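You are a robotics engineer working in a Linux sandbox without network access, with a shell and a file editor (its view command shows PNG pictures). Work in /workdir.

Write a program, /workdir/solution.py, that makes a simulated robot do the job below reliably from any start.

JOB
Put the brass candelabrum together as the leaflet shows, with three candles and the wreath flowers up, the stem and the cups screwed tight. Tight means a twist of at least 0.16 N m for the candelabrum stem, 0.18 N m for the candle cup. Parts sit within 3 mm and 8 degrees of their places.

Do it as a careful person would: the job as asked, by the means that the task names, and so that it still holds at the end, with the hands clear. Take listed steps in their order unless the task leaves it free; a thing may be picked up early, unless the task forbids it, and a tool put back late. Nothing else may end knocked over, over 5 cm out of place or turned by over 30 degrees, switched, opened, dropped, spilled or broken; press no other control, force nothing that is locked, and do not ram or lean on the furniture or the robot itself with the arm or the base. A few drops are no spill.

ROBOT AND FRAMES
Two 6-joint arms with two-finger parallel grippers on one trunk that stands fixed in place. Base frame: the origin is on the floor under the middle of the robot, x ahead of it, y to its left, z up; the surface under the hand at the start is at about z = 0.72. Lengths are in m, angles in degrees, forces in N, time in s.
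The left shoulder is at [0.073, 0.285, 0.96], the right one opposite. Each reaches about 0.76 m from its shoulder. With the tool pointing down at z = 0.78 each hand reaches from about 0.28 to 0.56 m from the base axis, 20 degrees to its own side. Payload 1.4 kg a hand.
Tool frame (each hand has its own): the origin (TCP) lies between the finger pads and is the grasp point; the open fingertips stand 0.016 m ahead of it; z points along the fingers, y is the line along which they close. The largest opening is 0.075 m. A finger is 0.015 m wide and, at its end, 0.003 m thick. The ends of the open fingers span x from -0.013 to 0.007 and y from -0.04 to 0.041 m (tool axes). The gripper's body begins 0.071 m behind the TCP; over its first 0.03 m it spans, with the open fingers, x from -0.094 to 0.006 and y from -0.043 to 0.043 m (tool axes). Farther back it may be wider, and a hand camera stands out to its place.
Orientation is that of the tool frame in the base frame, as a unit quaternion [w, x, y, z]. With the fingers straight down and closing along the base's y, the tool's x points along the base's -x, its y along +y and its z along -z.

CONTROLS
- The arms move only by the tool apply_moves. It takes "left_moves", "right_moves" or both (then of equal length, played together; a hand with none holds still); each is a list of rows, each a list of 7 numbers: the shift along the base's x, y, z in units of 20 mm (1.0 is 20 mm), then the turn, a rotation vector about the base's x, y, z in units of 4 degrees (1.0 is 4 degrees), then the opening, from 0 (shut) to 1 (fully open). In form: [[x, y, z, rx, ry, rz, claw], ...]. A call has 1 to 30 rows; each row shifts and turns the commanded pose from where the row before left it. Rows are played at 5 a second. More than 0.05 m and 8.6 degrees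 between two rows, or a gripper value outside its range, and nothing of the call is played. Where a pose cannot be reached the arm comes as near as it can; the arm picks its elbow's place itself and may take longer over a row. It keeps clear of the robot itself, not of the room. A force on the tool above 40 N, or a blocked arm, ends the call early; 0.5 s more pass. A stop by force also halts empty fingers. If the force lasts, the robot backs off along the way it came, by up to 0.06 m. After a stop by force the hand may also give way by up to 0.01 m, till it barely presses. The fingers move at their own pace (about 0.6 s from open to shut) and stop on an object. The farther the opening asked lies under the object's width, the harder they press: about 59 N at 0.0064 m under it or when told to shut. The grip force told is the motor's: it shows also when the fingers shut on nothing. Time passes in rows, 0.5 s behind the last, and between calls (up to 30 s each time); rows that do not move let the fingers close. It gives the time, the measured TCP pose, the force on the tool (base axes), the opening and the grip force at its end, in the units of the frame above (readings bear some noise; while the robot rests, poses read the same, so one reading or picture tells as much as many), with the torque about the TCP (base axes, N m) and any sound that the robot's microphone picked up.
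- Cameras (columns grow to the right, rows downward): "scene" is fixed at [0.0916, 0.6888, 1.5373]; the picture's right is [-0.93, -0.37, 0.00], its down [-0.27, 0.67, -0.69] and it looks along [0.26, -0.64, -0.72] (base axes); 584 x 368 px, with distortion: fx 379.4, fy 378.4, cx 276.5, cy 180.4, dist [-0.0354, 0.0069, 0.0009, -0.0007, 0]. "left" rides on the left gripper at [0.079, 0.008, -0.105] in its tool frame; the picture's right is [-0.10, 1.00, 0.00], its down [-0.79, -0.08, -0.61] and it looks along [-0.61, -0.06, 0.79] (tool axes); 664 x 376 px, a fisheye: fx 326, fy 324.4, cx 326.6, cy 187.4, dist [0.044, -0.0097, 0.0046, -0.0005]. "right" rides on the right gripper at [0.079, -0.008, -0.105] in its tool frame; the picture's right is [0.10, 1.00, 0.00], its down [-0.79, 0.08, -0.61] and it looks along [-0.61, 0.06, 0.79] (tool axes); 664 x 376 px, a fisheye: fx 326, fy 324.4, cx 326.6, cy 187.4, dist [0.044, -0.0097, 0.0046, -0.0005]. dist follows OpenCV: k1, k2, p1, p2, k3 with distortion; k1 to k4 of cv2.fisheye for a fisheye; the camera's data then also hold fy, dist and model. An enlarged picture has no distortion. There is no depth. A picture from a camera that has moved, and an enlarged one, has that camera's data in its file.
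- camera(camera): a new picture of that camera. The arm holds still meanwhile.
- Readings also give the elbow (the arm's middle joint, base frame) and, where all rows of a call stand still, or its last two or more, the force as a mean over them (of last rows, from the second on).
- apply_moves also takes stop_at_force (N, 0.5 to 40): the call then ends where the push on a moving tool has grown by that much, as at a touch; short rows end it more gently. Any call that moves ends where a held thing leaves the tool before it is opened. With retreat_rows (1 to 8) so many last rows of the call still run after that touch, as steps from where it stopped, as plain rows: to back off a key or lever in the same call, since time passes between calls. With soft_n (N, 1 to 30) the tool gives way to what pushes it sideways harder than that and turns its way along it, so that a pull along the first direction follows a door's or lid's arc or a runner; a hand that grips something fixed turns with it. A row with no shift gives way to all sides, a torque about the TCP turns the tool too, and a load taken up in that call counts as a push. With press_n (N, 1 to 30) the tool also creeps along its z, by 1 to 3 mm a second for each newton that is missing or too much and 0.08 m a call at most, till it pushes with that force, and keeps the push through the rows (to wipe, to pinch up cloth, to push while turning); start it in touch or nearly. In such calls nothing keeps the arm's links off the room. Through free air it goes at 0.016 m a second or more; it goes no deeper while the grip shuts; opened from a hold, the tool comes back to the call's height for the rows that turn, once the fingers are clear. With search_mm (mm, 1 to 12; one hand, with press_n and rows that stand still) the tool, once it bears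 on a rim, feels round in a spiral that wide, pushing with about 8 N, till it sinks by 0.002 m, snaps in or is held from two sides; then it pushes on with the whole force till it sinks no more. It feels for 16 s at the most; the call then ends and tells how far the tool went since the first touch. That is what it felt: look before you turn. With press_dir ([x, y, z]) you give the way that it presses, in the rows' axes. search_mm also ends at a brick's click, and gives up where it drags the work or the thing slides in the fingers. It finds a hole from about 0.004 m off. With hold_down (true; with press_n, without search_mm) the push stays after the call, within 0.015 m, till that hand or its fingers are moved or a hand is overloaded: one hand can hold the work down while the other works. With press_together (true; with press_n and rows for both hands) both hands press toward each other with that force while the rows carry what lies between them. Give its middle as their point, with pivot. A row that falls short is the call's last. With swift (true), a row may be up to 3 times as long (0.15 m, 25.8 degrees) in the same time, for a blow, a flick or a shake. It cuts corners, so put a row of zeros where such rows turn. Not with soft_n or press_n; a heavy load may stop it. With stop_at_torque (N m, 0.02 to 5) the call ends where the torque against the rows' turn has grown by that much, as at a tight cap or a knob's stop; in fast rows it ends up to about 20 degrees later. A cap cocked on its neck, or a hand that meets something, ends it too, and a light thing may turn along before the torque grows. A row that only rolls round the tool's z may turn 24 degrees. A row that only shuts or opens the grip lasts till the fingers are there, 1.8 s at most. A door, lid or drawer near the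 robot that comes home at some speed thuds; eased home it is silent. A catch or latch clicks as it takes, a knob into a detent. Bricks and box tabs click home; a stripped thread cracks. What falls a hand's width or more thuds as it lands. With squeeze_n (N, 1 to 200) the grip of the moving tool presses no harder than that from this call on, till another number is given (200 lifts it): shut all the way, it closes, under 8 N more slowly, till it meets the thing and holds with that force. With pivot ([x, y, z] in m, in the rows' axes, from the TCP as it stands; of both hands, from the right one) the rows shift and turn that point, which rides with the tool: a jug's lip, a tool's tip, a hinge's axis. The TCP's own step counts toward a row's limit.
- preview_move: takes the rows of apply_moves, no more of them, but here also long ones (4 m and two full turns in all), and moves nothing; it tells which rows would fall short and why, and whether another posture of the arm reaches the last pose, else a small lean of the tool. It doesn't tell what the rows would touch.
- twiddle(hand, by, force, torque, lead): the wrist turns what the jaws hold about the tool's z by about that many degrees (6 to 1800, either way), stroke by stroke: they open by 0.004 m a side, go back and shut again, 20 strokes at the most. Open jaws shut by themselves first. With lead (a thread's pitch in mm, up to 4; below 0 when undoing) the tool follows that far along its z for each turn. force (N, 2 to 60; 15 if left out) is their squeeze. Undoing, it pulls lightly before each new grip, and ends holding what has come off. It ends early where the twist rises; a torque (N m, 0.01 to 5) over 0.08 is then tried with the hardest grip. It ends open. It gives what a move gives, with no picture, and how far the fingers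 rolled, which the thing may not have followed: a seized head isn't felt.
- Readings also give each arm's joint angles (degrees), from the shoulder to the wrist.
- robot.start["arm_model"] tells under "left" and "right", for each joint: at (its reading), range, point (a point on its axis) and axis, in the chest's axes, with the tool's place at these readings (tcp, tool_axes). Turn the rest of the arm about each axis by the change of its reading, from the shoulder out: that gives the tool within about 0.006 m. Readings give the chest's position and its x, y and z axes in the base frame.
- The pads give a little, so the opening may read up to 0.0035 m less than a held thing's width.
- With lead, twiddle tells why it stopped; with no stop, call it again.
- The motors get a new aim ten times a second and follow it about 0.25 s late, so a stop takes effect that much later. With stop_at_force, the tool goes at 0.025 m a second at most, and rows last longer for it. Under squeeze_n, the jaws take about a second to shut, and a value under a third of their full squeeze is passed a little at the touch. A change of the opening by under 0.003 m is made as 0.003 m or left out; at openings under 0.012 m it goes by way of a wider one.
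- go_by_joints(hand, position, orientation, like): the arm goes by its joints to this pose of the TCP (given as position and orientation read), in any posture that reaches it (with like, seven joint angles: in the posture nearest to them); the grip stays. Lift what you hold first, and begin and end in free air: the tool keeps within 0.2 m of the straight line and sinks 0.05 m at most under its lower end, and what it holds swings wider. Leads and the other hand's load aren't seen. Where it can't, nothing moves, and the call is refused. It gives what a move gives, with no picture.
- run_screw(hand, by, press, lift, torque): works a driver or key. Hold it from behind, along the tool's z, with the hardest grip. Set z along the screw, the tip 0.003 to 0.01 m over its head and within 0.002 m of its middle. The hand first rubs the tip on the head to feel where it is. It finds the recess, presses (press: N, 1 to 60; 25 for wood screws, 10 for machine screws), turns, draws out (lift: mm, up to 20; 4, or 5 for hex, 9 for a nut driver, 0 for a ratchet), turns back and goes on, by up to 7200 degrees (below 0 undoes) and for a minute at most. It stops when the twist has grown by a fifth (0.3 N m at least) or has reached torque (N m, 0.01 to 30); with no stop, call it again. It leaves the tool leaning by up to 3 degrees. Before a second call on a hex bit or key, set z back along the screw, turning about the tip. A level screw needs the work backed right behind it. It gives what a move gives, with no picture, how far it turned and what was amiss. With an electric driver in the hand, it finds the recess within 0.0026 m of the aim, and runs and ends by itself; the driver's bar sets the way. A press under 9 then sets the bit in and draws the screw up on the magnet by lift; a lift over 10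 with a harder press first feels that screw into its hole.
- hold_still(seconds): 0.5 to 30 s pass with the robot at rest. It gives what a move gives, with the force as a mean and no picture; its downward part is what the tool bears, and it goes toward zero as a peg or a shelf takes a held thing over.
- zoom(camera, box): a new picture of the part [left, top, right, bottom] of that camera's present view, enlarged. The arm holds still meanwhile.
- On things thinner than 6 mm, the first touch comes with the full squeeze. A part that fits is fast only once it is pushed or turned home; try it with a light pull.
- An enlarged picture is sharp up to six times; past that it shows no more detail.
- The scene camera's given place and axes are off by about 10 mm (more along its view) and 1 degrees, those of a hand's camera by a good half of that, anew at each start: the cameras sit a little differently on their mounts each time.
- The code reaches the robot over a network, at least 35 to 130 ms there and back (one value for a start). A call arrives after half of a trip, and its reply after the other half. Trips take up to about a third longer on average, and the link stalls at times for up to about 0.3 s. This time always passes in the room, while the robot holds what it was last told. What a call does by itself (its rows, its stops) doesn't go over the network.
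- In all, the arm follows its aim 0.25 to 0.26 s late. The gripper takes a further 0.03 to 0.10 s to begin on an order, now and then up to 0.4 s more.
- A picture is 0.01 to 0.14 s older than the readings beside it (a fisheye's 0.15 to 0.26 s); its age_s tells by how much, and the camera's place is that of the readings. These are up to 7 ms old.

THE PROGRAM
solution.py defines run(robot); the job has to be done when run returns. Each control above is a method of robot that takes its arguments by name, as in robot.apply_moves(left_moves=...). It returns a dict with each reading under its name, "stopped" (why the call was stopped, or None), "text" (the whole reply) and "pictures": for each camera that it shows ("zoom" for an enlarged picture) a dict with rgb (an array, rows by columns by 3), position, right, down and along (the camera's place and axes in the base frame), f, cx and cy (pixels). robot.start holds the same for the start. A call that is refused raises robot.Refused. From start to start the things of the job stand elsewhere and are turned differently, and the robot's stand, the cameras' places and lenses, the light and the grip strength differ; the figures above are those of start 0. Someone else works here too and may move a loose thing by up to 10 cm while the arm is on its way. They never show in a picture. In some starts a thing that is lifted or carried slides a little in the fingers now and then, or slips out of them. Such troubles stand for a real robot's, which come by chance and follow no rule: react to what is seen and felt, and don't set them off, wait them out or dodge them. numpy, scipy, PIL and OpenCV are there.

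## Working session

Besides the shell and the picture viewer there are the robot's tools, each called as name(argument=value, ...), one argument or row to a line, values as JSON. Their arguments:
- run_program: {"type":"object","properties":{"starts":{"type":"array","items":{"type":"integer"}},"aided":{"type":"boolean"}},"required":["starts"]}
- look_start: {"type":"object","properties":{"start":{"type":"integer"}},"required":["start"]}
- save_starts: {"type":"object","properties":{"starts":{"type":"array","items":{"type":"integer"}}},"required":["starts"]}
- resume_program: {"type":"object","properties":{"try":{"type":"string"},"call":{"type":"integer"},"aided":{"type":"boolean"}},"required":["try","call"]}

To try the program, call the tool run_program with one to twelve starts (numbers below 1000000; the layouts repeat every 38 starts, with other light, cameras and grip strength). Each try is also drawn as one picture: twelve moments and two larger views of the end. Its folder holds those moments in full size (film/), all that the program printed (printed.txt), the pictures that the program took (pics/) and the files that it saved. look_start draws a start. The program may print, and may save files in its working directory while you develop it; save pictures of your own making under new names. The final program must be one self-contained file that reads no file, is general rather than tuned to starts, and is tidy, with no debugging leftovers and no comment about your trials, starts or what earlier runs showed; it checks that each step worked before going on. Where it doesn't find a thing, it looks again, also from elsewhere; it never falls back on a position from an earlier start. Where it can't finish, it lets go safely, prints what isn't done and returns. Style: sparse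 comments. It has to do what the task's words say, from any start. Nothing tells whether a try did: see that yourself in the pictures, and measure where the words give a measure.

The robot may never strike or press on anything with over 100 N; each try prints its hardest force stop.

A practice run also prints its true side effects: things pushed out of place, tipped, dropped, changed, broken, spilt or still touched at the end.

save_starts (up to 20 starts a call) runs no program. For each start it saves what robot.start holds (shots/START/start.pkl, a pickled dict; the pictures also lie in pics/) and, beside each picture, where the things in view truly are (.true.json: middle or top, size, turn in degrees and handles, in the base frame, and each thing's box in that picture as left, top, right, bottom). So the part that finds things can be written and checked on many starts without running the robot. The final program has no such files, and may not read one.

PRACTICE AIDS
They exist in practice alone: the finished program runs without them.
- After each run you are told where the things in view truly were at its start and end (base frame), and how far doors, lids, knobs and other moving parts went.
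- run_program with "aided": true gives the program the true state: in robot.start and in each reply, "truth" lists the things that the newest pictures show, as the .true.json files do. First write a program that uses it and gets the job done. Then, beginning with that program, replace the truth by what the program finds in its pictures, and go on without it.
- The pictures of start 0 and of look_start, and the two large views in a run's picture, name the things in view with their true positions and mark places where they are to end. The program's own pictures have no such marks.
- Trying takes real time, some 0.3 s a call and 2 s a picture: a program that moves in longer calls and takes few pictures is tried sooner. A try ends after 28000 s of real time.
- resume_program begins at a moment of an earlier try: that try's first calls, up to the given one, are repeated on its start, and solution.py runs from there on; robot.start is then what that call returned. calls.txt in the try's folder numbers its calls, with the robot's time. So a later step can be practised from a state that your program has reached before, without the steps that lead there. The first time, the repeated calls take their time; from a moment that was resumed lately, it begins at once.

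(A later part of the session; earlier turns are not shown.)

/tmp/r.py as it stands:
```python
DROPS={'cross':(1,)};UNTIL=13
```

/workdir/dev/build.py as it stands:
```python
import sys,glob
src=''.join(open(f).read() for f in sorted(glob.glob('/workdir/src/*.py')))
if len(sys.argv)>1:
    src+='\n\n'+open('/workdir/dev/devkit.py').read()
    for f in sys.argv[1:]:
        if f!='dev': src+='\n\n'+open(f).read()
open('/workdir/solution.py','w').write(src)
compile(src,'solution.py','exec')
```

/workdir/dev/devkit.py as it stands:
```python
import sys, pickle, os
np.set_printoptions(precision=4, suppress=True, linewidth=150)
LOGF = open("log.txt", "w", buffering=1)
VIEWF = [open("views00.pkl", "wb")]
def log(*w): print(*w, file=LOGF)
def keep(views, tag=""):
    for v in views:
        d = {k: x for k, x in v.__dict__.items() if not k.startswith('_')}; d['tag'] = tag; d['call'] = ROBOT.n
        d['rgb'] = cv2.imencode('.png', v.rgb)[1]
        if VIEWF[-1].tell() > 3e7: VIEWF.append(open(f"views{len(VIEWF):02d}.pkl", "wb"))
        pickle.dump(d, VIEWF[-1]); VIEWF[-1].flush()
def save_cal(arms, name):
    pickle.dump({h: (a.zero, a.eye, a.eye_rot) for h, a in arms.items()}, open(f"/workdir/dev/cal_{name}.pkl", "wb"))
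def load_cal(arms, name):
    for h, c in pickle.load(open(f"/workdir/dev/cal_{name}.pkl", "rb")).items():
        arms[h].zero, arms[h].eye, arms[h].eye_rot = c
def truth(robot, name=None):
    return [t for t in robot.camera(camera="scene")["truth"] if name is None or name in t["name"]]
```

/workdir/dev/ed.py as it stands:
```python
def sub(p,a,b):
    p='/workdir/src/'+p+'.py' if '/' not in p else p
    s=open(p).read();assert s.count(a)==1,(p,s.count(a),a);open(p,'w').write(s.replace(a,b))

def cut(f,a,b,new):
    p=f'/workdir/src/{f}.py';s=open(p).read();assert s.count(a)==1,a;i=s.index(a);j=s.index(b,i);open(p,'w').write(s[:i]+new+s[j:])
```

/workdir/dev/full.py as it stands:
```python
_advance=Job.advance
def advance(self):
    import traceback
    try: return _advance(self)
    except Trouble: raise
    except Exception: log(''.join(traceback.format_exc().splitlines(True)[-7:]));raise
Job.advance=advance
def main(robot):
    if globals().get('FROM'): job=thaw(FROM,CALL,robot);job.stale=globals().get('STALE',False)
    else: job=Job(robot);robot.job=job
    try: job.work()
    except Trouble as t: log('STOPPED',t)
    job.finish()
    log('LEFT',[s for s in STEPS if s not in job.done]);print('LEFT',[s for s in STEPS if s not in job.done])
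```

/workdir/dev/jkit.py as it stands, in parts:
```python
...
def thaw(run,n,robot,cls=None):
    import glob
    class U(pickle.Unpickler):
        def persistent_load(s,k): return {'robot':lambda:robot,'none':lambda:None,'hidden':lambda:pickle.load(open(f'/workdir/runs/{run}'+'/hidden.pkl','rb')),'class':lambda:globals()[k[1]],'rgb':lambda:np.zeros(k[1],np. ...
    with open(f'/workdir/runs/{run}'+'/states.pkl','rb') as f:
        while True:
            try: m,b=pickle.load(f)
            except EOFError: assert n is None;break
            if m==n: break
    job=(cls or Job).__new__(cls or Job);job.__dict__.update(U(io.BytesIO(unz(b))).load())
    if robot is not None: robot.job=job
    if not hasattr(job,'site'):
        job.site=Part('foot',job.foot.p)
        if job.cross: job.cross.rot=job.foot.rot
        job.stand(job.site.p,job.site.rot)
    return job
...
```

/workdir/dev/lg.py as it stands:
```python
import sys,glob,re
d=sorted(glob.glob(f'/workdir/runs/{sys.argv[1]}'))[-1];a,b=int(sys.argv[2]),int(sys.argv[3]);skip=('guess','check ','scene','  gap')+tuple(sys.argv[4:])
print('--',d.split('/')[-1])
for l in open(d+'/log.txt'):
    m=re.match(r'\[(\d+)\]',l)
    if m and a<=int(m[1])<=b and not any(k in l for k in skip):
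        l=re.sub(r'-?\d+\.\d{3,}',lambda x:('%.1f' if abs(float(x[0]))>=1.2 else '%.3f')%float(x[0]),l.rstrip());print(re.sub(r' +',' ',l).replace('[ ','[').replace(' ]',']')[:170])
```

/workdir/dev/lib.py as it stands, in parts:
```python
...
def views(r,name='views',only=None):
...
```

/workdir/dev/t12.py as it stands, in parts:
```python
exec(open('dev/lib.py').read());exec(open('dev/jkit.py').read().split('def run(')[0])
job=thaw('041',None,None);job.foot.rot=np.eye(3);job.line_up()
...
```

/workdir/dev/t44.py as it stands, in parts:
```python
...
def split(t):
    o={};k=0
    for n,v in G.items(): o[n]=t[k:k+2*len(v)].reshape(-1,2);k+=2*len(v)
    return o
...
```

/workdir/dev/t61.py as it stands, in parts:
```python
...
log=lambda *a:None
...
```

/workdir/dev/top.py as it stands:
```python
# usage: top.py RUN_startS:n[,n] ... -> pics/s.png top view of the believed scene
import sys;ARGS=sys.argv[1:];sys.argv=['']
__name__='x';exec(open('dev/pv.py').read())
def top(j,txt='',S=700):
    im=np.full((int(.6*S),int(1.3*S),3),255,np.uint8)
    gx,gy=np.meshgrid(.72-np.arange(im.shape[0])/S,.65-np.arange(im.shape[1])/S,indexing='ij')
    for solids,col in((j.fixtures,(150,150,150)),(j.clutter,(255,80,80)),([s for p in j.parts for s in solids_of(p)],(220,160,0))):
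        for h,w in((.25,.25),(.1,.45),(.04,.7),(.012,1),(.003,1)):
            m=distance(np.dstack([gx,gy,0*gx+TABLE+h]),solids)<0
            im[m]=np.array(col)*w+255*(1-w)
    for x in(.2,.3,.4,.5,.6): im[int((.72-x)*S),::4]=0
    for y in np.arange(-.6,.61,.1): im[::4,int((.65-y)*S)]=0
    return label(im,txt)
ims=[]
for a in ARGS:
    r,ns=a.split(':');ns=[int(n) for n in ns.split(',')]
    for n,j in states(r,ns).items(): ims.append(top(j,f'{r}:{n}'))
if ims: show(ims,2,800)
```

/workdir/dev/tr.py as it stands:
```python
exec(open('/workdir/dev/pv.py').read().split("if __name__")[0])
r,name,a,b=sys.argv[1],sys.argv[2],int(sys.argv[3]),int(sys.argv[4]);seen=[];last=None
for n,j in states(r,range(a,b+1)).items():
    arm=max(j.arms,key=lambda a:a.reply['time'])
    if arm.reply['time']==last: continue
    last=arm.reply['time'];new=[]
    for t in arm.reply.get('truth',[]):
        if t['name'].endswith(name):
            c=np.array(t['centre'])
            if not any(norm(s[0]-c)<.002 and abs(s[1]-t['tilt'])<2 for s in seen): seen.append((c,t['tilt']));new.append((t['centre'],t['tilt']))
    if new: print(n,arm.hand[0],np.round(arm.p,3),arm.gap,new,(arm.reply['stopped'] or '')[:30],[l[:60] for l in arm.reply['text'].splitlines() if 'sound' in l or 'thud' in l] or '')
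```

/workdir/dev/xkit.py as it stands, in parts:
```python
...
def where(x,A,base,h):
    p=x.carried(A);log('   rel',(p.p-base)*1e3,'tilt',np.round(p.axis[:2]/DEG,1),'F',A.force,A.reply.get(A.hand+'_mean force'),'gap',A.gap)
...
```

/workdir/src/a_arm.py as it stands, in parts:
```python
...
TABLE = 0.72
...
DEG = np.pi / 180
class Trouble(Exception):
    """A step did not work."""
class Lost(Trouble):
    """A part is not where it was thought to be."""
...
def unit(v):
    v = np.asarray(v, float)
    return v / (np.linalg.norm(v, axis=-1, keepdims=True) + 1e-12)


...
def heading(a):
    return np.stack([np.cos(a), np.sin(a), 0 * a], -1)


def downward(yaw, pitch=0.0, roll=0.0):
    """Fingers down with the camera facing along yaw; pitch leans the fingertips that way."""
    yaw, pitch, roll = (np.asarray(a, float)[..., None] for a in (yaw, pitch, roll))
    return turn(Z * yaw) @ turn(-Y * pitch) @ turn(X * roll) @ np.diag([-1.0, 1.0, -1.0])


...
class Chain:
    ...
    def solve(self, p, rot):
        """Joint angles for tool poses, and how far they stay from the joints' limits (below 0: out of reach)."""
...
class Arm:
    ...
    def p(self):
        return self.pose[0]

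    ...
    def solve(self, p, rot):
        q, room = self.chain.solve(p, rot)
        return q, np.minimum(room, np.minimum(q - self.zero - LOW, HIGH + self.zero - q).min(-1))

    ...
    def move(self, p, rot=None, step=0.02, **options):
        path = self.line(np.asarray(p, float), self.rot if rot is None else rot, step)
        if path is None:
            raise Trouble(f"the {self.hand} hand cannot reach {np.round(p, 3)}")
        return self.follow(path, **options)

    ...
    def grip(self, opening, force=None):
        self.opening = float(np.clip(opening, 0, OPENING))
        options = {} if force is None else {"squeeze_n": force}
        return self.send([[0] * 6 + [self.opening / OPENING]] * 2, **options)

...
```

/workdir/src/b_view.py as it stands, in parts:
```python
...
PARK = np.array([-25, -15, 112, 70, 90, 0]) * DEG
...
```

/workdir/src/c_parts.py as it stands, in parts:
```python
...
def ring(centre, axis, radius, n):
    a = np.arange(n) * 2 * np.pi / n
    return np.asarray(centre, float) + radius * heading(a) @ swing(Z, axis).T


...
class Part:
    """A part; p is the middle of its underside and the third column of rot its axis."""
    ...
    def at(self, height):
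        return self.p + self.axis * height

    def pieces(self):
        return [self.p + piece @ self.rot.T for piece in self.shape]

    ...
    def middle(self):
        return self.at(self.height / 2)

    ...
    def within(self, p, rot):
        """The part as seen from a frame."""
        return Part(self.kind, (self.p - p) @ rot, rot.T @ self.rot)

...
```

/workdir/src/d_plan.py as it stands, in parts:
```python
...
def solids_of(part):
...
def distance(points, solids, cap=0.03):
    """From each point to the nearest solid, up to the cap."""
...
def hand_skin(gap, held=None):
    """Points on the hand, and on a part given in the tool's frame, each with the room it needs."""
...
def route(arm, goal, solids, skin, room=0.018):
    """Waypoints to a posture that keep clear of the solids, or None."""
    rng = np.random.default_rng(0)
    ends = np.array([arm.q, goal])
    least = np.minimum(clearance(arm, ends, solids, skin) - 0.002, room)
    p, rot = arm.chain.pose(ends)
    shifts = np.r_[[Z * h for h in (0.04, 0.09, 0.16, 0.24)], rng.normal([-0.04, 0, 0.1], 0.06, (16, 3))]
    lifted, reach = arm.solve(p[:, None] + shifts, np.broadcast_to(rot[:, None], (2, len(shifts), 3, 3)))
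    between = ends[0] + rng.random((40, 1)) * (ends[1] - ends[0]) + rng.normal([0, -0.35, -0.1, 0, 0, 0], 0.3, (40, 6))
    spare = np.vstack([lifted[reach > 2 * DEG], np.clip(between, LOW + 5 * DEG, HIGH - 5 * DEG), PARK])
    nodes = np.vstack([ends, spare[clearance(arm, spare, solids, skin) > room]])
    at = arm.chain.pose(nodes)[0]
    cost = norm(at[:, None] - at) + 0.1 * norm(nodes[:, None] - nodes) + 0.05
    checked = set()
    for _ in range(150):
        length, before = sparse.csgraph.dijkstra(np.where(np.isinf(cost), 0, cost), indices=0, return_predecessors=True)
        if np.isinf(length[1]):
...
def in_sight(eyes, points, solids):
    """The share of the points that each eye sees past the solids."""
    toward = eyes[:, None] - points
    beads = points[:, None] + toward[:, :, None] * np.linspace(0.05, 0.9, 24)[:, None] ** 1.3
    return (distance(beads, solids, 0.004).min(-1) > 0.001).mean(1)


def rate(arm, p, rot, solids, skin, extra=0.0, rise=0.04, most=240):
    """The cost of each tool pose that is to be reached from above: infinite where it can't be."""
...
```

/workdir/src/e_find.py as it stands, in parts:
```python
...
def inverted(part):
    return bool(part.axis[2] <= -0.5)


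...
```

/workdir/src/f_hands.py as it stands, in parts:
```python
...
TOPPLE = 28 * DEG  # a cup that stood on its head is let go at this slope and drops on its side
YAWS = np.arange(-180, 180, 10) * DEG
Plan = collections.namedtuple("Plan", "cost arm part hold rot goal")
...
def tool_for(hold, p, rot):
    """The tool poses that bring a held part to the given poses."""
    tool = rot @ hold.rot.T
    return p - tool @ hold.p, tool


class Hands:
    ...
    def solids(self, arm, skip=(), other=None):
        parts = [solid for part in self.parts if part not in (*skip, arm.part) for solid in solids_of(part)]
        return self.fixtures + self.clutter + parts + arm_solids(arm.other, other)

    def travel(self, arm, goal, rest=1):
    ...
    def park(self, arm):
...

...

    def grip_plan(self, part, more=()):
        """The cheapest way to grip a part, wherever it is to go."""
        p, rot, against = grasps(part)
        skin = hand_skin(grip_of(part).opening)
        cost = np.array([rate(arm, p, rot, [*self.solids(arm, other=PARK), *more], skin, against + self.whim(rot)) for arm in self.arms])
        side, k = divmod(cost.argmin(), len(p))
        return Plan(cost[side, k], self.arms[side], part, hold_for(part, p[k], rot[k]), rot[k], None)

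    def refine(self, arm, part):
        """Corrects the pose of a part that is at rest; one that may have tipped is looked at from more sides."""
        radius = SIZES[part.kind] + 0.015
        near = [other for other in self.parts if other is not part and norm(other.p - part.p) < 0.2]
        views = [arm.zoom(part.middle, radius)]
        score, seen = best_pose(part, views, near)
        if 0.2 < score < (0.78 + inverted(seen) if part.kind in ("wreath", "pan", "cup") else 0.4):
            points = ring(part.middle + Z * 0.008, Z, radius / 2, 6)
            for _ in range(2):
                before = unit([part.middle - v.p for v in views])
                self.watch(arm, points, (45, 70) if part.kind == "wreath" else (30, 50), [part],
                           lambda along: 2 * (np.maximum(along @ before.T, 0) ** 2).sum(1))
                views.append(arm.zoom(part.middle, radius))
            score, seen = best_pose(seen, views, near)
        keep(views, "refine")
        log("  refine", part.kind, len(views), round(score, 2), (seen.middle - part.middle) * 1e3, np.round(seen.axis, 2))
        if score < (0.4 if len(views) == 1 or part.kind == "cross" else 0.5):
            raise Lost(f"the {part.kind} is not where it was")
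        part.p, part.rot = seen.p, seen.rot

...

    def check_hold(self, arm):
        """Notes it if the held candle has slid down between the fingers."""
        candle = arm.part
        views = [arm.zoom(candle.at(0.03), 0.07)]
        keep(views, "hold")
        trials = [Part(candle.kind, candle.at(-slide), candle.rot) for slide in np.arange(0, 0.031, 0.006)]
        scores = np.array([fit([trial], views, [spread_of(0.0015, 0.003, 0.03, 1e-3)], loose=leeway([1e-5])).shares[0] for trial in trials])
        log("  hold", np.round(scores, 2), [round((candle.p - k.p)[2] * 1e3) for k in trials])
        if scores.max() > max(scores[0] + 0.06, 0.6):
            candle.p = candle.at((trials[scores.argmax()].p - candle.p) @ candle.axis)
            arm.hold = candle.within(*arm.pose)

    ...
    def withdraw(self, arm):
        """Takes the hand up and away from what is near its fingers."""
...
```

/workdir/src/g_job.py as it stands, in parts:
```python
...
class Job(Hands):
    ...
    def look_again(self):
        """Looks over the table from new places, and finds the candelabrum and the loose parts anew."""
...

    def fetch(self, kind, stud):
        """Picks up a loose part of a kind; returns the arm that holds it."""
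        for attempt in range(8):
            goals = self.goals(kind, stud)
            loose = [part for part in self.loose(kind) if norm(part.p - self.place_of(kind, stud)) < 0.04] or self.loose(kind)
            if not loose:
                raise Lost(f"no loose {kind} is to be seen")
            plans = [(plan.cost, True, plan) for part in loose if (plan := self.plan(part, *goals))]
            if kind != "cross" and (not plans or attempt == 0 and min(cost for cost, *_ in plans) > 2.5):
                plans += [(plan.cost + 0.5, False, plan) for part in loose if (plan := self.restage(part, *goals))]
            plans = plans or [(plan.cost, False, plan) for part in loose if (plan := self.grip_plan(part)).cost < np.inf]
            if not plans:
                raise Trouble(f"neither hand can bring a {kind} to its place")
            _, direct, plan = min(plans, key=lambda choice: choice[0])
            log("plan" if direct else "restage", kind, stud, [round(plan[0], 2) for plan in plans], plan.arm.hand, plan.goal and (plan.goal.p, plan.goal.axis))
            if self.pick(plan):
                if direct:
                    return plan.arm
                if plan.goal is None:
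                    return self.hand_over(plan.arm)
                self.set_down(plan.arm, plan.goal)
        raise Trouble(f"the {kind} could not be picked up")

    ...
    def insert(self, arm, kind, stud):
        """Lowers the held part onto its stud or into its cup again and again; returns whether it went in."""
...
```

View /workdir/pics/s.png

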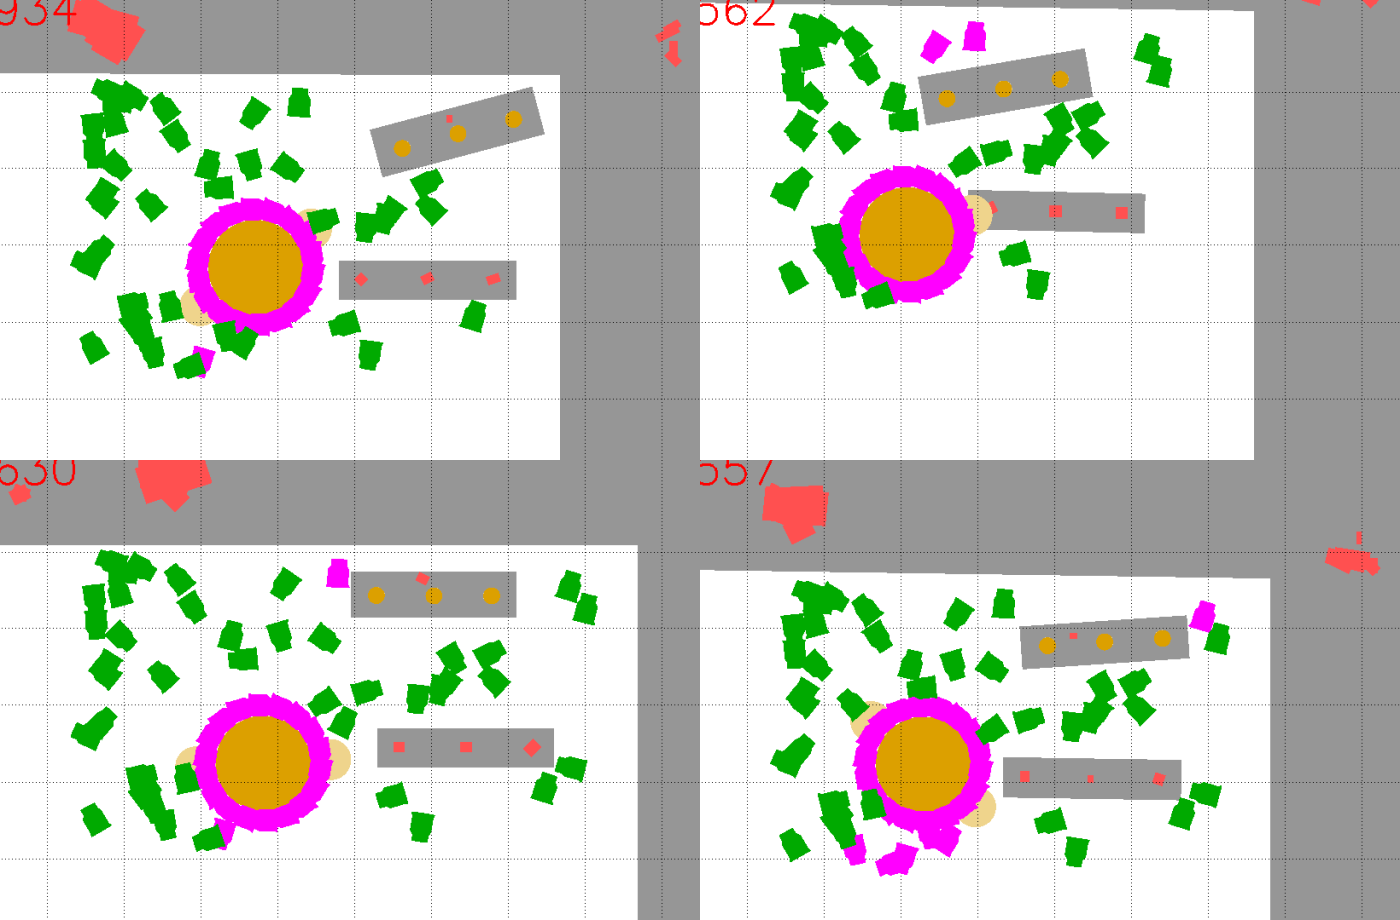

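```bash
cd /workdir; python3 - <<'E'
import sys;sys.path.insert(0,'dev')
from ed import *
sub('g_job','''    def fetch(self, kind, stud):''','''    def push_plan(self, part):
        """The cheapest way to push a part that no grip fits to where one does, or None."""
        rot, skin = downward(*(a.ravel() for a in np.meshgrid(YAWS, np.arange(-45, 46, 15) * DEG))), hand_skin(0)
        hand = skin[:, :3] @ np.swapaxes(rot, 1, 2)
        height = TABLE + 0.003 - hand[..., 2].min(1)
        outline = np.vstack([np.linspace(*np.split(piece, 2), 9).reshape(-1, 3) for piece in part.pieces()])
        low = hand[..., 2] + height[:, None] < outline[:, 2].max()
        around = self.solids(self.arms[0], [part], PARK)
        plans = []
        for way, far in itertools.product(heading(YAWS[::2]), (0.04, 0.075)):
            moved = Part(part.kind, part.p + way * far, part.rot)
            free = distance(outline + np.linspace(0, far, 8)[:, None, None] * way, around).min(1)
            if free.min() < min(free[0], 0) - 0.002 or moved.middle[0] < self.edge + 0.04 or moved.middle[1] < self.flanks[0] + 0.02:
                continue
            after = self.grip_plan(moved, solids_of(moved), [part]).cost + 10 * far - 30 * free[-1]
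            front = hand[np.arange(len(rot)), np.where(low, hand @ way, -1).argmax(1)]
            touch = np.c_[(part.middle + way * ((outline - part.middle) @ way).min() - front)[:, :2], height]
            for arm in self.arms if after < np.inf else ():
                cost = rate(arm, touch - way * 0.008, rot, self.solids(arm, other=PARK), skin)
                for share in (0.5, 1):
                    cost = rate(arm, touch + way * far * share, rot, self.solids(arm, [part], PARK), skin, cost)
                k = cost.argmin()
                plans.append(Plan(after + cost[k] / 3, arm, part, part.within(touch[k], rot[k]), rot[k], moved))
        return min((plan for plan in plans if plan.cost < np.inf), key=lambda plan: plan.cost, default=None)

    def fetch(self, kind, stud):''')
sub('f_hands','def grip_plan(self, part, more=()):','def grip_plan(self, part, more=(), skip=()):')
sub('f_hands','[*self.solids(arm, other=PARK), *more], skin','[*self.solids(arm, skip, PARK), *more], skin')
sub('f_hands','''    def check_hold(self, arm):''','''    def push(self, plan):
        """Pushes a part along the table with shut fingers."""
        arm, part = plan.arm, plan.part
        start, end = (tool_for(plan.hold, at.p, at.rot)[0] for at in (part, plan.goal))
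        way = unit(end - start)
        self.park(arm.other)
        arm.grip(0, 20)
        self.travel(arm, arm.solve(start - way * 0.008 + Z * 0.04, plan.rot)[0])
        stopped = arm.move(start - way * 0.008, plan.rot, step=0.012, rest=1) or arm.p[2] > start[2] + 0.007
        if not stopped:
            stopped = arm.move(end, plan.rot, step=0.004, rest=1, free=False, stop_at_force=25)
            part.p = plan.goal.p
            arm.move(arm.p - way * 0.025, plan.rot, step=0.008, free=False)
        self.withdraw(arm)
        self.park(arm)
        if stopped:
            raise Lost(f"the hand met something beside the {part.kind}")

    def check_hold(self, arm):''')
sub('g_job','''            if not plans:
                raise Trouble(f"neither hand can bring a {kind} to its place")
''','''            if not plans:
                plan = next(filter(None, map(self.push_plan, loose)), None)
                if plan is None:
                    raise Trouble(f"neither hand can bring a {kind} to its place")
                log("push", kind, plan.arm.hand, plan.part.middle, plan.goal.middle, np.round(plan.rot[:, 2], 2))
                self.push(plan)
                continue
''')
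E
timeout 570 python3 dev/t61.py cup 064_start55:934 064_start51:562 064_start56:630 064_start58:557
```

```text
064_start55:934 {0: array([ 5,  0, 13]), 1: array([ 0, 38,  1])} 50
064_start51:562 {0: array([ 5,  0, 13]), 1: array([ 2, 34,  0])} 34
064_start56:630 {0: array([ 8,  0, 10]), 1: array([ 1, 41,  1])} 49
064_start58:557 {0: array([ 6,  0, 12]), 1: array([ 5, 38,  1])} 59
```

View /workdir/pics/s.png

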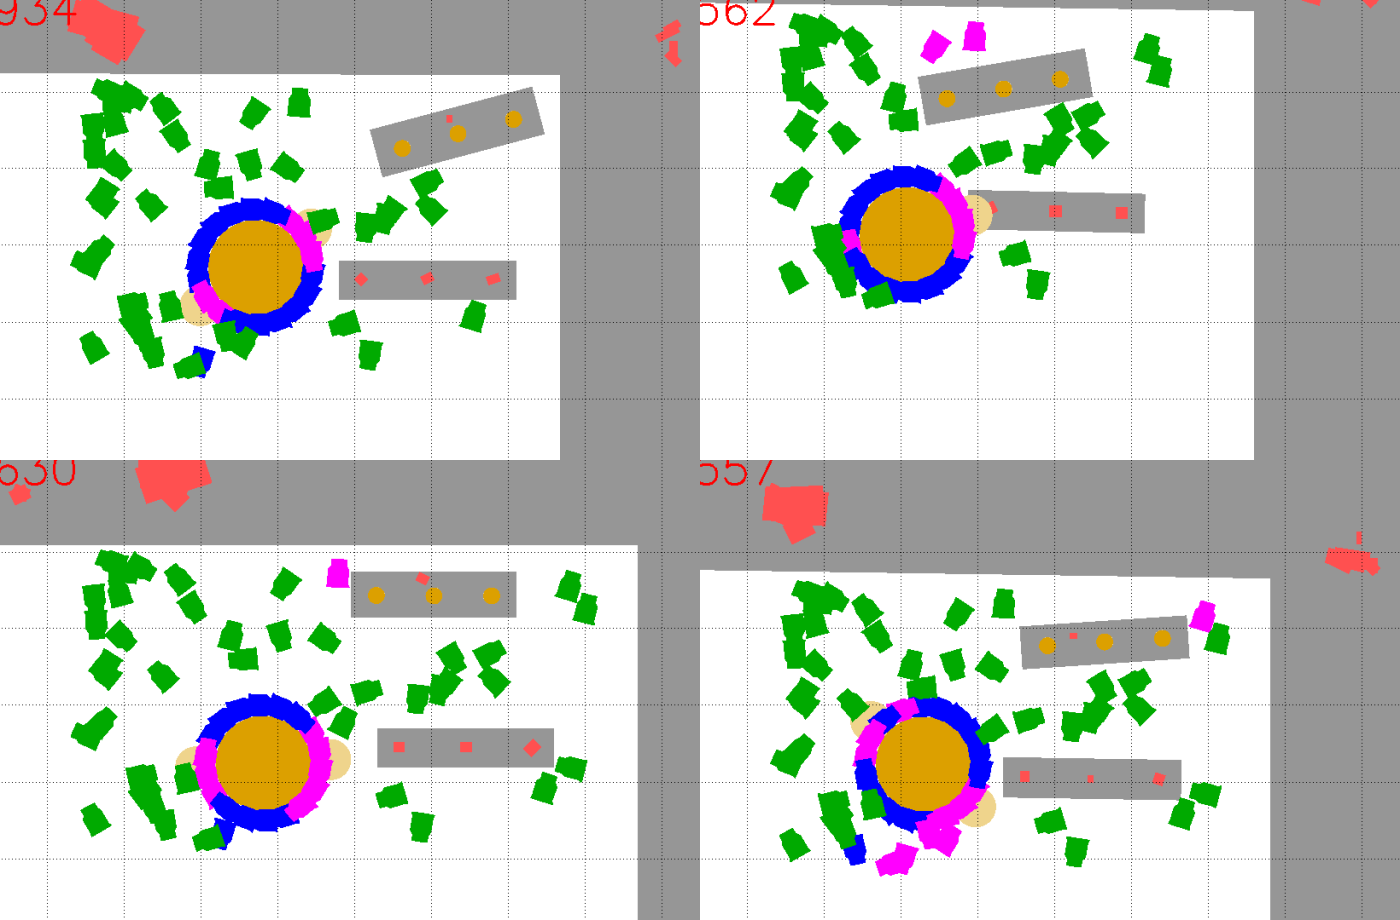

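```bash
cd /workdir; python3 - <<'E'
import sys;sys.path.insert(0,'dev')
from ed import *
cut('g_job','    def push_plan(self, part):','    def fetch(self, kind, stud):','''    def push_plan(self, part):
        """The cheapest way to push a part that no grip fits to where one does, or None."""
        leans = np.arange(-45, 46, 15) * DEG
        rot, skin = downward(*(a.ravel() for a in np.meshgrid(YAWS, leans, leans))), hand_skin(0)
        tips = skin[skin[:, 3] < 0.0025, :3] @ np.swapaxes(rot, 1, 2)
        height = TABLE + 0.004 - tips[..., 2].min(1)
        outline = np.vstack([np.linspace(*np.split(piece, 2), 9).reshape(-1, 3) for piece in part.pieces()])
        around = self.solids(self.arms[0], [part], PARK)
        plans = []
        for way, far in itertools.product(heading(YAWS[::2]), (0.025, 0.045, 0.08)):
            moved = Part(part.kind, part.p + way * far, part.rot)
            free = distance(outline + np.linspace(0, far, 8)[:, None, None] * way, around).min(1)
            if free.min() < min(free[0], 0) - 0.002 or moved.middle[0] < self.edge + 0.04 or moved.middle[1] < self.flanks[0] + 0.02:
                continue
            after = min(self.grip_plan(moved, solids_of(moved), [part]).cost, 12) + 10 * far - 60 * free[-1]
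            touch = np.c_[(part.middle + way * (((outline - part.middle) @ way).min() - 0.006) - rot @ [0.002, 0, 0.01])[:, :2], height]
            for arm in self.arms:
                cost = rate(arm, touch + way * far, rot, self.solids(arm, [part], PARK), skin, rise=0, most=2000)
                cost = rate(arm, touch + way * far / 2, rot, self.solids(arm, [part], PARK), skin, cost, rise=0, most=2000)
                cost = rate(arm, touch - way * RUN_IN, rot, self.solids(arm, other=PARK), skin, cost, rise=0.02)
                k = cost.argmin()
                plans.append(Plan(after + cost[k] / 2, arm, part, part.within(touch[k], rot[k]), rot[k], moved))
        return min((plan for plan in plans if plan.cost < np.inf), key=lambda plan: plan.cost, default=None)

''')
cut('f_hands','    def push(self, plan):','    def check_hold(self, arm):','''    def push(self, plan):
        """Pushes a part along the table with shut fingers."""
        arm, part, rot = plan.arm, plan.part, plan.rot
        touch, end = (tool_for(plan.hold, at.p, at.rot)[0] for at in (part, plan.goal))
        start = touch - unit(end - touch) * RUN_IN
        self.park(arm.other)
        arm.grip(0, 20)
        self.travel(arm, arm.solve(start + Z * 0.02, rot)[0])
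        if arm.move(start, rot, step=0.008, rest=1) or arm.p[2] > start[2] + 0.007:
            raise Lost(f"the hand met something beside the {part.kind}")
        part.p = plan.goal.p
        arm.move(end, rot, step=0.004, rest=1, free=False, stop_at_force=25)
        arm.move(start + Z * 0.003, rot, step=0.008, free=False)
        self.withdraw(arm)
        self.park(arm)

''')
sub('f_hands','YAWS = np','RUN_IN = 0.015\nYAWS = np')
E
cat dev/ed.py; timeout 570 python3 dev/t61.py cup 064_start55:934 064_start56:630
```

```text
def sub(p,a,b):
    p='/workdir/src/'+p+'.py' if '/' not in p else p
    s=open(p).read();assert s.count(a)==1,(p,s.count(a),a);open(p,'w').write(s.replace(a,b))

def cut(f,a,b,new):
    p=f'/workdir/src/{f}.py';s=open(p).read();assert s.count(a)==1,a;i=s.index(a);j=s.index(b,i);open(p,'w').write(s[:i]+new+s[j:])
064_start55:934 {0: array([ 0,  0, 18]), 1: array([ 0, 38,  1])} 210
064_start56:630 {0: array([ 0,  0, 18]), 1: array([ 0, 41,  2])} 192
```

View /workdir/pics/s.png

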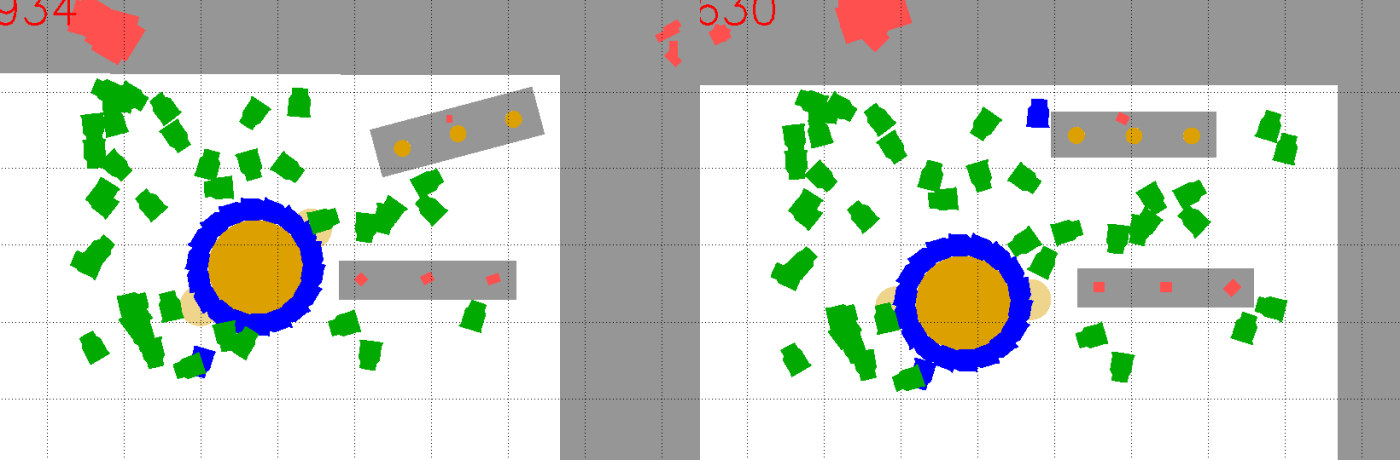

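```bash
cd /workdir; python3 - <<'E'
import sys;sys.path.insert(0,'dev')
from ed import *
sub('dev/jkit.py',"    if not hasattr(job,'site'):","    if not hasattr(job,'flanks'): job.flanks=[-.3,.35]\n    if not hasattr(job,'site'):")
E
sed -n 930,938p runs/064_start55/calls.txt; tail -1 runs/064_start55/calls.txt; cat dev/drop.py; echo "FROM='064_start55';CALL=934" > /tmp/r.py; python3 dev/build.py dev/jkit.py dev/full.py /tmp/r.py
```

```text
930 2030.1 s apply_moves
931 2031.5 s apply_moves
932 2033.0 s apply_moves
933 2034.2 s apply_moves
934 2035.9 s apply_moves
935 2046.9 s apply_moves
936 2047.9 s apply_moves
937 2049.2 s apply_moves
938 2054.1 s apply_moves
1182 2538.2 s apply_moves
# fault injection: DROPS = {kind: which pick of that kind}, UNTIL = number of steps
_send,_seize=Arm.send,Hands.seize
PICKS=collections.Counter();FUSE={}
def seize(self,arm,part,*a):
    _seize(self,arm,part,*a);PICKS[part.kind]+=1
    if PICKS[part.kind] in DROPS.get(part.kind,()): FUSE[arm.hand]=int(np.random.default_rng().integers(3,7 if part.kind=='foot' else 10))
def send(self,rows,**o):
    if self.hand in FUSE and self.part:
        k=FUSE[self.hand];FUSE[self.hand]-=len(rows)
        if k<=len(rows):
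            del FUSE[self.hand];log('DROP',self.part.kind,k)
            rows=rows[:k-1]+[[*r[:6],min((self.gap+.014)/OPENING,1)] for r in (rows+[[0]*7]*4)[k-1:k+2]+[[0]*7]*2]+[[0]*7]*4
            part=self.part;_send(self,rows,**o);log('DROP failed');return None
    return _send(self,rows,**o)
Arm.send,Hands.seize=send,seize
del STEPS[UNTIL:]
if UNTIL<13: Job.inspect=lambda s:None
```

resume_program(
  try="064_start55",
  call=934,
  aided=true,
)

```text
start 55: the program ran to its end; ended at 2580 s after 229 calls; force stops 0; side effects: none; picture: runs/065_start55/film.png
truly, at the start (base frame, m): candelabrum foot middle [0.52, 0.001, 0.738], turned -82.0 degrees; box wreath middle [0.35, 0.222, 0.73], turned -42.0 degrees; cross arm middle [0.394, 0.37, 0.771], turned -5.0 degrees; drip pan middle [0.54, -0.148, 0.726], turned 138.0 degrees; table candle middle [0.529, -0.259, 0.783], turned -75.0 degrees; drip pan middle [0.302, 0.017, 0.726], turned -34.0 degrees; table candle middle [0.548, -0.331, 0.783], turned -75.0 degrees; drip pan middle [0.293, -0.403, 0.726], turned -126.0 degrees; table candle middle [0.568, -0.404, 0.783], turned -75.0 degrees; candelabrum stem middle [0.373, 0.047, 0.734], turned -128.0 degrees; candle cup middle [0.422, -0.342, 0.734], turned -107.0 degrees; candle cup middle [0.431, -0.167, 0.734], turned 42.0 degrees; candle cup middle [0.298, -0.134, 0.734], turned 84.0 degrees; drip pan board middle [0.357, -0.293, 0.731], turned -90.0 degrees; candle block middle [0.548, -0.331, 0.733], turned -75.0 degrees; rattle leaflet middle [0.721, -0.26, 0.853], turned 90.0 degrees
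truly, at the end (base frame, m): candelabrum foot middle [0.371, -0.069, 0.738], turned -82.0 degrees; box wreath middle [0.371, -0.068, 0.736], turned -48.0 degrees; cross arm middle [0.371, -0.069, 0.806], turned -55.0 degrees; drip pan middle [0.421, -0.141, 0.819], turned 133.0 degrees; table candle middle [0.529, -0.259, 0.783], turned -75.0 degrees; drip pan middle [0.32, 0.003, 0.819], turned -94.0 degrees; table candle middle [0.548, -0.331, 0.783], turned -75.0 degrees; drip pan middle [0.371, -0.069, 0.843], turned -153.0 degrees; candelabrum stem middle [0.371, -0.069, 0.796], turned -50.0 degrees; candle cup middle [0.32, 0.003, 0.834], turned 60.0 degrees; candle cup middle [0.453, -0.133, 0.734], turned 122.0 degrees; candle cup middle [0.371, -0.069, 0.858], turned 62.0 degrees; grooved post middle [0.37, 0.52, 0.784], turned 0.0 degrees; branch stand middle [0.39, 0.371, 0.759], turned -96.0 degrees; drip pan board middle [0.357, -0.293, 0.731], turned -90.0 degrees; side pane middle [0.472, 0.538, 0.775], turned -90.0 degrees
LEFT [('cup', -1), ('candle', 1), ('candle', -1), ('candle', 0)]
```

```bash
cd /workdir; timeout 100 python3 dev/lg.py 065_start55 930 1200 | cut -c1-230 | head -50;  timeout 100 python3 dev/tr.py 065_start55 "candle cup" 935 1160 | cut -c1-220
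```

```text
-- 065_start55
[936] push cup left [0.421 -0.133 0.735] [0.445 -0.125 0.735] [0.54 0.11 -0.84]
[944] restage cup -1 [np.float64(3.87)] right (array([0.315 , 0.128, 0.735]), array([0.946, -0.323, 0.]))
[945] !! setback ('cup', -1) the right arm finds no clear way
[1006] candelabrum 0.73 [-0.847 0.172 -0.260]
[1006] push cup left [0.432 -0.129 0.734] [0.409 -0.168 0.734] [-0.2 -0.51 -0.84]
[1013] plan cup -1 [np.float64(3.6)] left (array([0.422, -0.144, 0.820]), array([0., 0., 1.]))
[1017] poses [0.] [(array([-0.98, -0.2 , -0.]), np.float64(0.734))]
[1017] refine cup 1 0.0 [0. 0. 0.] [-0.98 -0.2 -0.]
[1017] !! setback ('cup', -1) the cup is not where it was
[1081] candelabrum 0.78 [-0.446 -0.075 -0.775]
[1081] push cup right [0.431 -0.155 0.735] [0.454 -0.116 0.735] [0.17 0.52 -0.84]
[1088] restage cup -1 [np.float64(5.86)] right (array([0.286 , 0.150, 0.735]), array([0.887, -0.461, 0.]))
[1091] poses [0.] [(array([-0.8, -0.6, -0.]), np.float64(0.735))]
[1091] refine cup 1 0.0 [0. 0. 0.] [-0.8 -0.6 -0.]
[1091] !! setback ('cup', -1) the cup is not where it was
[1155] candelabrum 0.71 [-0.047 0.732 1.9]
[1155] restage cup -1 [np.float64(9.97)] right (array([0.294, 0.145, 0.735]), array([0.984 , -0.178, 0.]))
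[1159] poses [0.] [(array([-0.85, -0.53, 0.]), np.float64(0.735))]
[1159] refine cup 1 0.0 [0. 0. 0.] [-0.85 -0.53 0.]
[1159] !! setback ('cup', -1) the cup is not where it was
[1159] STOPPED the cup is not where it was
[1163] LEFT [('cup', -1), ('candle', 1), ('candle', -1), ('candle', 0)]
[1163] wall {'apply_moves': (143, 289), 'zoom': (3, 3), 'camera': (83, 78)} rows 1633 compute 94
935 l [ 0.323 -0.003  0.899] 0.0434 [([0.32, 0.003, 0.834], 0), ([0.422, -0.131, 0.734], 90), ([0.371, -0.069, 0.858], 0)]  
940 l [ 0.413 -0.137  0.74 ] 0.0 [([0.433, -0.126, 0.734], 89)]  
1010 l [ 0.427 -0.14   0.738] 0.0 [([0.434, -0.154, 0.734], 90)]  
1011 l [ 0.459 -0.09   0.746] 0.0 [([0.433, -0.152, 0.735], 90)]  
1085 r [ 0.437 -0.147  0.74 ] 0.0 [([0.454, -0.132, 0.734], 84)]  
1086 r [ 0.409 -0.199  0.743] 0.0 [([0.453, -0.133, 0.734], 90)]  
```

```bash
cd /workdir; python3 - <<'E'
import sys;sys.path.insert(0,'dev')
from ed import *
sub('f_hands','''        if 0.2 < score < (0.78 + inverted(seen) if part.kind in ("wreath", "pan", "cup") else 0.4):
            points = ring(part.middle + Z * 0.008, Z, radius / 2, 6)
''','''        points = ring(part.middle + Z * 0.008, Z, radius / 2, 6)
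        hidden = in_sight(views[0].p[None], points, self.solids(arm, [part]))[0] < 0.7
        if (hidden or score > 0.2) and score < (0.78 + inverted(seen) if part.kind in ("wreath", "pan", "cup") else 0.4):
''')
sub('f_hands','one that may have tipped is looked at','one that is hidden or may have tipped is looked at')
sub('f_hands','''        self.withdraw(arm)
        self.park(arm)

''','''        self.withdraw(arm)

''')
sub('g_job','''                self.push(plan)
''','''                self.push(plan)
                self.look_again()
''')
sub('g_job','(0.025, 0.045, 0.08)','(0.03, 0.055, 0.085)')
sub('g_job','''            after = min(self.grip_plan(moved, solids_of(moved), [part]).cost, 12) + 10 * far - 60 * free[-1]
''','''            short = Part(part.kind, part.p + way * far * 0.6, part.rot)
            after = sum(min(self.grip_plan(end, solids_of(end), [part]).cost, 8) for end in (moved, short)) / 2 - 60 * free[-1]
''')
sub('d_plan','''    lifted, reach = arm.solve(p[:, None] + shifts, np.broadcast_to(rot[:, None], (2, len(shifts), 3, 3)))
''','''    backs = -rot[:, None, :, 2] * [(0.05, 0.05, 0.05), (0.12, 0.12, 0.12), (0.1, 0.1, 0.02)]
    places = p[:, None] + np.concatenate([[shifts, shifts], backs], 1)
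    lifted, reach = arm.solve(places, np.broadcast_to(rot[:, None], places.shape + (3,)))
''')
sub('d_plan','rng.normal([-0.04, 0, 0.1], 0.06, (16, 3))]','rng.normal([-0.04, 0, 0.1], 0.06, (16, 3)), ring(Z * 0.015, Z, 0.06, 6)]')
E
grep -n "def ring" -A6 src/c_parts.py src/b_view.py; sed -n '/^def fit(/,/^def fit_flowers/p' src/c_parts.py; echo "FROM='065_start55';CALL=221" > /tmp/r.py; head -3 runs/065_start55/calls.txt; tail -2 runs/065_start55/calls.txt
```

```text
src/c_parts.py:5:def ring(centre, axis, radius, n):
src/c_parts.py-6-    a = np.arange(n) * 2 * np.pi / n
src/c_parts.py-7-    return np.asarray(centre, float) + radius * heading(a) @ swing(Z, axis).T
src/c_parts.py-8-
src/c_parts.py-9-
src/c_parts.py-10-def lathe(profile, at=(0, 0, 0), n=48):
src/c_parts.py-11-    """Convex pieces of a turned shape; the profile lists (radius, height) in mm."""
def fit(parts, views, spreads, others=(), search=0.006, rounds=9, loose=None, start=0.0):
    """Moves the parts until their outlines match the views.

    The spreads are the covariances of the parts' shifts and turns along the base's axes, loose that of the views;
    the pose that suits a view best is left in its "fitted". Returns the share of each outline that matched,
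    the covariance that the well matched views leave, and how unlikely the whole move is.
    """
    n, m = len(parts), len(views)
    loose = leeway([5e-4] * m) if loose is None else loose
    prior = np.linalg.inv(linalg.block_diag(*spreads, loose))
    x = np.r_[np.zeros(6 * n) + start, np.zeros(6 * m)]
    homes = [(k.p, k.rot) for k in (*parts, *views)]
    pivots = [part.middle for part in parts] + [v.p for v in views]
    owners = np.repeat(np.arange(n), [len(part.shape) for part in parts])
    fixed = [piece for other in others for piece in other.pieces()]

    def move():
        for k, thing in enumerate((*parts, *views)):
            spin = turn(x[6 * k + 3:6 * k + 6])
            thing.p, thing.rot = pivots[k] + x[6 * k:6 * k + 3] + spin @ (homes[k][0] - pivots[k]), spin @ homes[k][1]

    for it in range(rounds):
        move()
        rows, matched, total, known = [np.zeros((0, len(x) + 4))], np.zeros(n), np.zeros(n), prior.copy()
        pieces = [piece for part in parts for piece in part.pieces()]
        for j, v in enumerate(views):
            *rim, source = outline(v, pieces, fixed, 4.0 if v.k is None else 2.5)
            owner = np.where(blocked(v.p, rim[0], v.hands, 0.0012) | (norm(rim[0] - v.p) > 0.6), n, owners[source])
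            for i in np.flatnonzero(np.bincount(owner, minlength=n)[:n] >= 6):
                points, pixels, normals = (a[owner == i] for a in rim)
                pull = np.stack([((v.project(points + 1e-4 * e) - pixels) * normals).sum(1) / 1e-4 for e in np.eye(3)], 1)
                per_metre = np.median(norm(pull))
                reach, noise = int(np.clip(search * 0.62 ** it * per_metre, 3, 60)), 0.5 + per_metre * 1e-4
                shift, clear = find_edges(v, pixels, normals, reach)
                jac = np.zeros((len(points), len(x)))
                for k, sign in ((i, 1), (n + j, -1)):
                    jac[:, 6 * k:6 * k + 6] = sign * np.c_[pull, np.cross(points - pivots[k] - x[6 * k:6 * k + 3], pull)]
                rows.append(np.c_[jac, shift, clear, np.full((len(points), 2), [noise, reach])])
                good = (np.abs(shift) < 1.6 * noise) & (clear > 0.15)
                matched[i], total[i] = matched[i] + good.sum(), total[i] + len(good)
                if it == rounds - 1 and good.mean() > 0.45:
                    known += jac[good].T @ jac[good] / (noise * 6) ** 2
        rows = np.vstack(rows)
        jac, (shift, clear, noise, reach) = rows[:, :-4], rows[:, -4:].T
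        step = np.zeros(len(x))
        for scale in (0.6, 0.3, 0.15):
            weight = clear / (1 + ((shift - jac @ step) / np.maximum(noise, scale * reach)) ** 2) / (noise * 2.5) ** 2
            step = np.linalg.solve(jac.T * weight @ jac + prior, jac.T @ (weight * shift) - prior @ x)
        x += step
    move()
    for v, (p, rot) in zip(views, homes[n:]):
        v.fitted, v.p, v.rot = (v.p, v.rot), p, rot
    return Match(matched / np.maximum(total, 25), np.linalg.inv(known), np.sqrt(x @ prior @ x))


def seek(parts, views, spreads, others=(), loose=None, needed=(0,)):
    """Like fit, but starts anew from farther off while one of the needed parts matches poorly."""
    rng, spread = np.random.default_rng(0), linalg.block_diag(*spreads)
    best = None
    for attempt in range(10):
        trials = [part.copy() for part in parts]
        start = 2 * rng.multivariate_normal(np.zeros(len(spread)), spread) * (attempt > 1)
        match = fit(trials, views, spreads, others, 0.01 if attempt else 0.005, loose=loose, start=start)
        merit = match.shares[list(needed)].sum() - 0.012 * match.surprise
        if best is None or merit > best[0] + 0.04:
            best = merit, match, trials, [v.fitted for v in views]
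        if best[1].shares[list(needed)].min() > 0.6:
            break
    for v, pose in zip(views, best[3]):
        v.fitted = pose
    for part, found in zip(parts, best[2]):
        part.p, part.rot = found.p, found.rot
    return best[1]


FLOWERS = ring(Z * 0.0205, Z, 0.0515, 10)


def flowers_in(view, wreath):
    """The bright patches that stand alone on the wreath, as points at the flowers' height."""
    steps = np.arange(-0.072, 0.072, 0.0005)
    plane = wreath.at(FLOWERS[0, 2]) + np.stack(np.meshgrid(steps, steps), -1) @ wreath.rot[:, :2].T
    pixels = view.project(plane)
    red, green, _ = np.moveaxis(sample(balanced(view), pixels), -1, 0)
    bright = (red > 0.97 * green) & (green > 0.38 * np.percentile(balanced(view)[::8, ::8, 1], 80)) | ~view.inside(pixels, 2)
    labels, count = ndimage.label(ndimage.binary_opening(ndimage.binary_closing(bright, iterations=2, border_value=1), iterations=2))
    patches = [plane[labels == k] for k in range(1, count + 1)]
    found = np.reshape([p.mean(0) for p in patches if 160 < len(p) < 700 and norm(p - p.mean(0)).max() < 0.01], (-1, 3))
    return found[np.abs(norm(found - wreath.at(FLOWERS[0, 2])) - 0.0515) < 0.011]


def fit_flowers(wreath, views, spread):
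1 3.6 s apply_moves
2 5.9 s apply_moves
3 9.5 s apply_moves
1162 2573.9 s apply_moves
1163 2579.8 s apply_moves
```

```bash
cd /workdir; printf "FROM='064_start55';CALL=934\ndel STEPS[10:]\nJob.inspect=lambda s:None\nJob.screw=lambda *a:None\n" > /tmp/r.py; python3 dev/build.py dev/jkit.py dev/full.py /tmp/r.py
```

```text
(no output)
```

resume_program(
  try="064_start55",
  call=934,
  aided=true,
)

```text
start 55: the program ran to its end; ended at 2326 s after 126 calls; force stops 0; side effects: none; picture: runs/066_start55/film.png
truly, at the start (base frame, m): candelabrum foot middle [0.52, 0.001, 0.738], turned -82.0 degrees; box wreath middle [0.35, 0.222, 0.73], turned -42.0 degrees; cross arm middle [0.394, 0.37, 0.771], turned -5.0 degrees; drip pan middle [0.54, -0.148, 0.726], turned 138.0 degrees; table candle middle [0.529, -0.259, 0.783], turned -75.0 degrees; drip pan middle [0.302, 0.017, 0.726], turned -34.0 degrees; table candle middle [0.548, -0.331, 0.783], turned -75.0 degrees; drip pan middle [0.293, -0.403, 0.726], turned -126.0 degrees; table candle middle [0.568, -0.404, 0.783], turned -75.0 degrees; candelabrum stem middle [0.373, 0.047, 0.734], turned -128.0 degrees; candle cup middle [0.422, -0.342, 0.734], turned -107.0 degrees; candle cup middle [0.431, -0.167, 0.734], turned 42.0 degrees; candle cup middle [0.298, -0.134, 0.734], turned 84.0 degrees; drip pan board middle [0.357, -0.293, 0.731], turned -90.0 degrees; candle block middle [0.548, -0.331, 0.733], turned -75.0 degrees; rattle leaflet middle [0.721, -0.26, 0.853], turned 90.0 degrees
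truly, at the end (base frame, m): candelabrum foot middle [0.371, -0.069, 0.738], turned -82.0 degrees; box wreath middle [0.371, -0.068, 0.736], turned -48.0 degrees; cross arm middle [0.371, -0.069, 0.806], turned -55.0 degrees; drip pan middle [0.421, -0.141, 0.819], turned 132.0 degrees; table candle middle [0.529, -0.259, 0.783], turned -75.0 degrees; drip pan middle [0.321, 0.003, 0.819], turned -94.0 degrees; table candle middle [0.548, -0.331, 0.783], turned -75.0 degrees; drip pan middle [0.371, -0.07, 0.843], turned -154.0 degrees; table candle middle [0.568, -0.404, 0.783], turned -75.0 degrees; candelabrum stem middle [0.371, -0.069, 0.796], turned -50.0 degrees; candle cup middle [0.32, 0.003, 0.834], turned 60.0 degrees; candle cup middle [0.421, -0.141, 0.838], turned -75.0 degrees; candle cup middle [0.371, -0.069, 0.858], turned 61.0 degrees; grooved post middle [0.37, 0.52, 0.784], turned 0.0 degrees; drip pan board middle [0.357, -0.293, 0.731], turned -90.0 degrees; branch stand middle [0.39, 0.371, 0.759], turned -96.0 degrees
LEFT []
```

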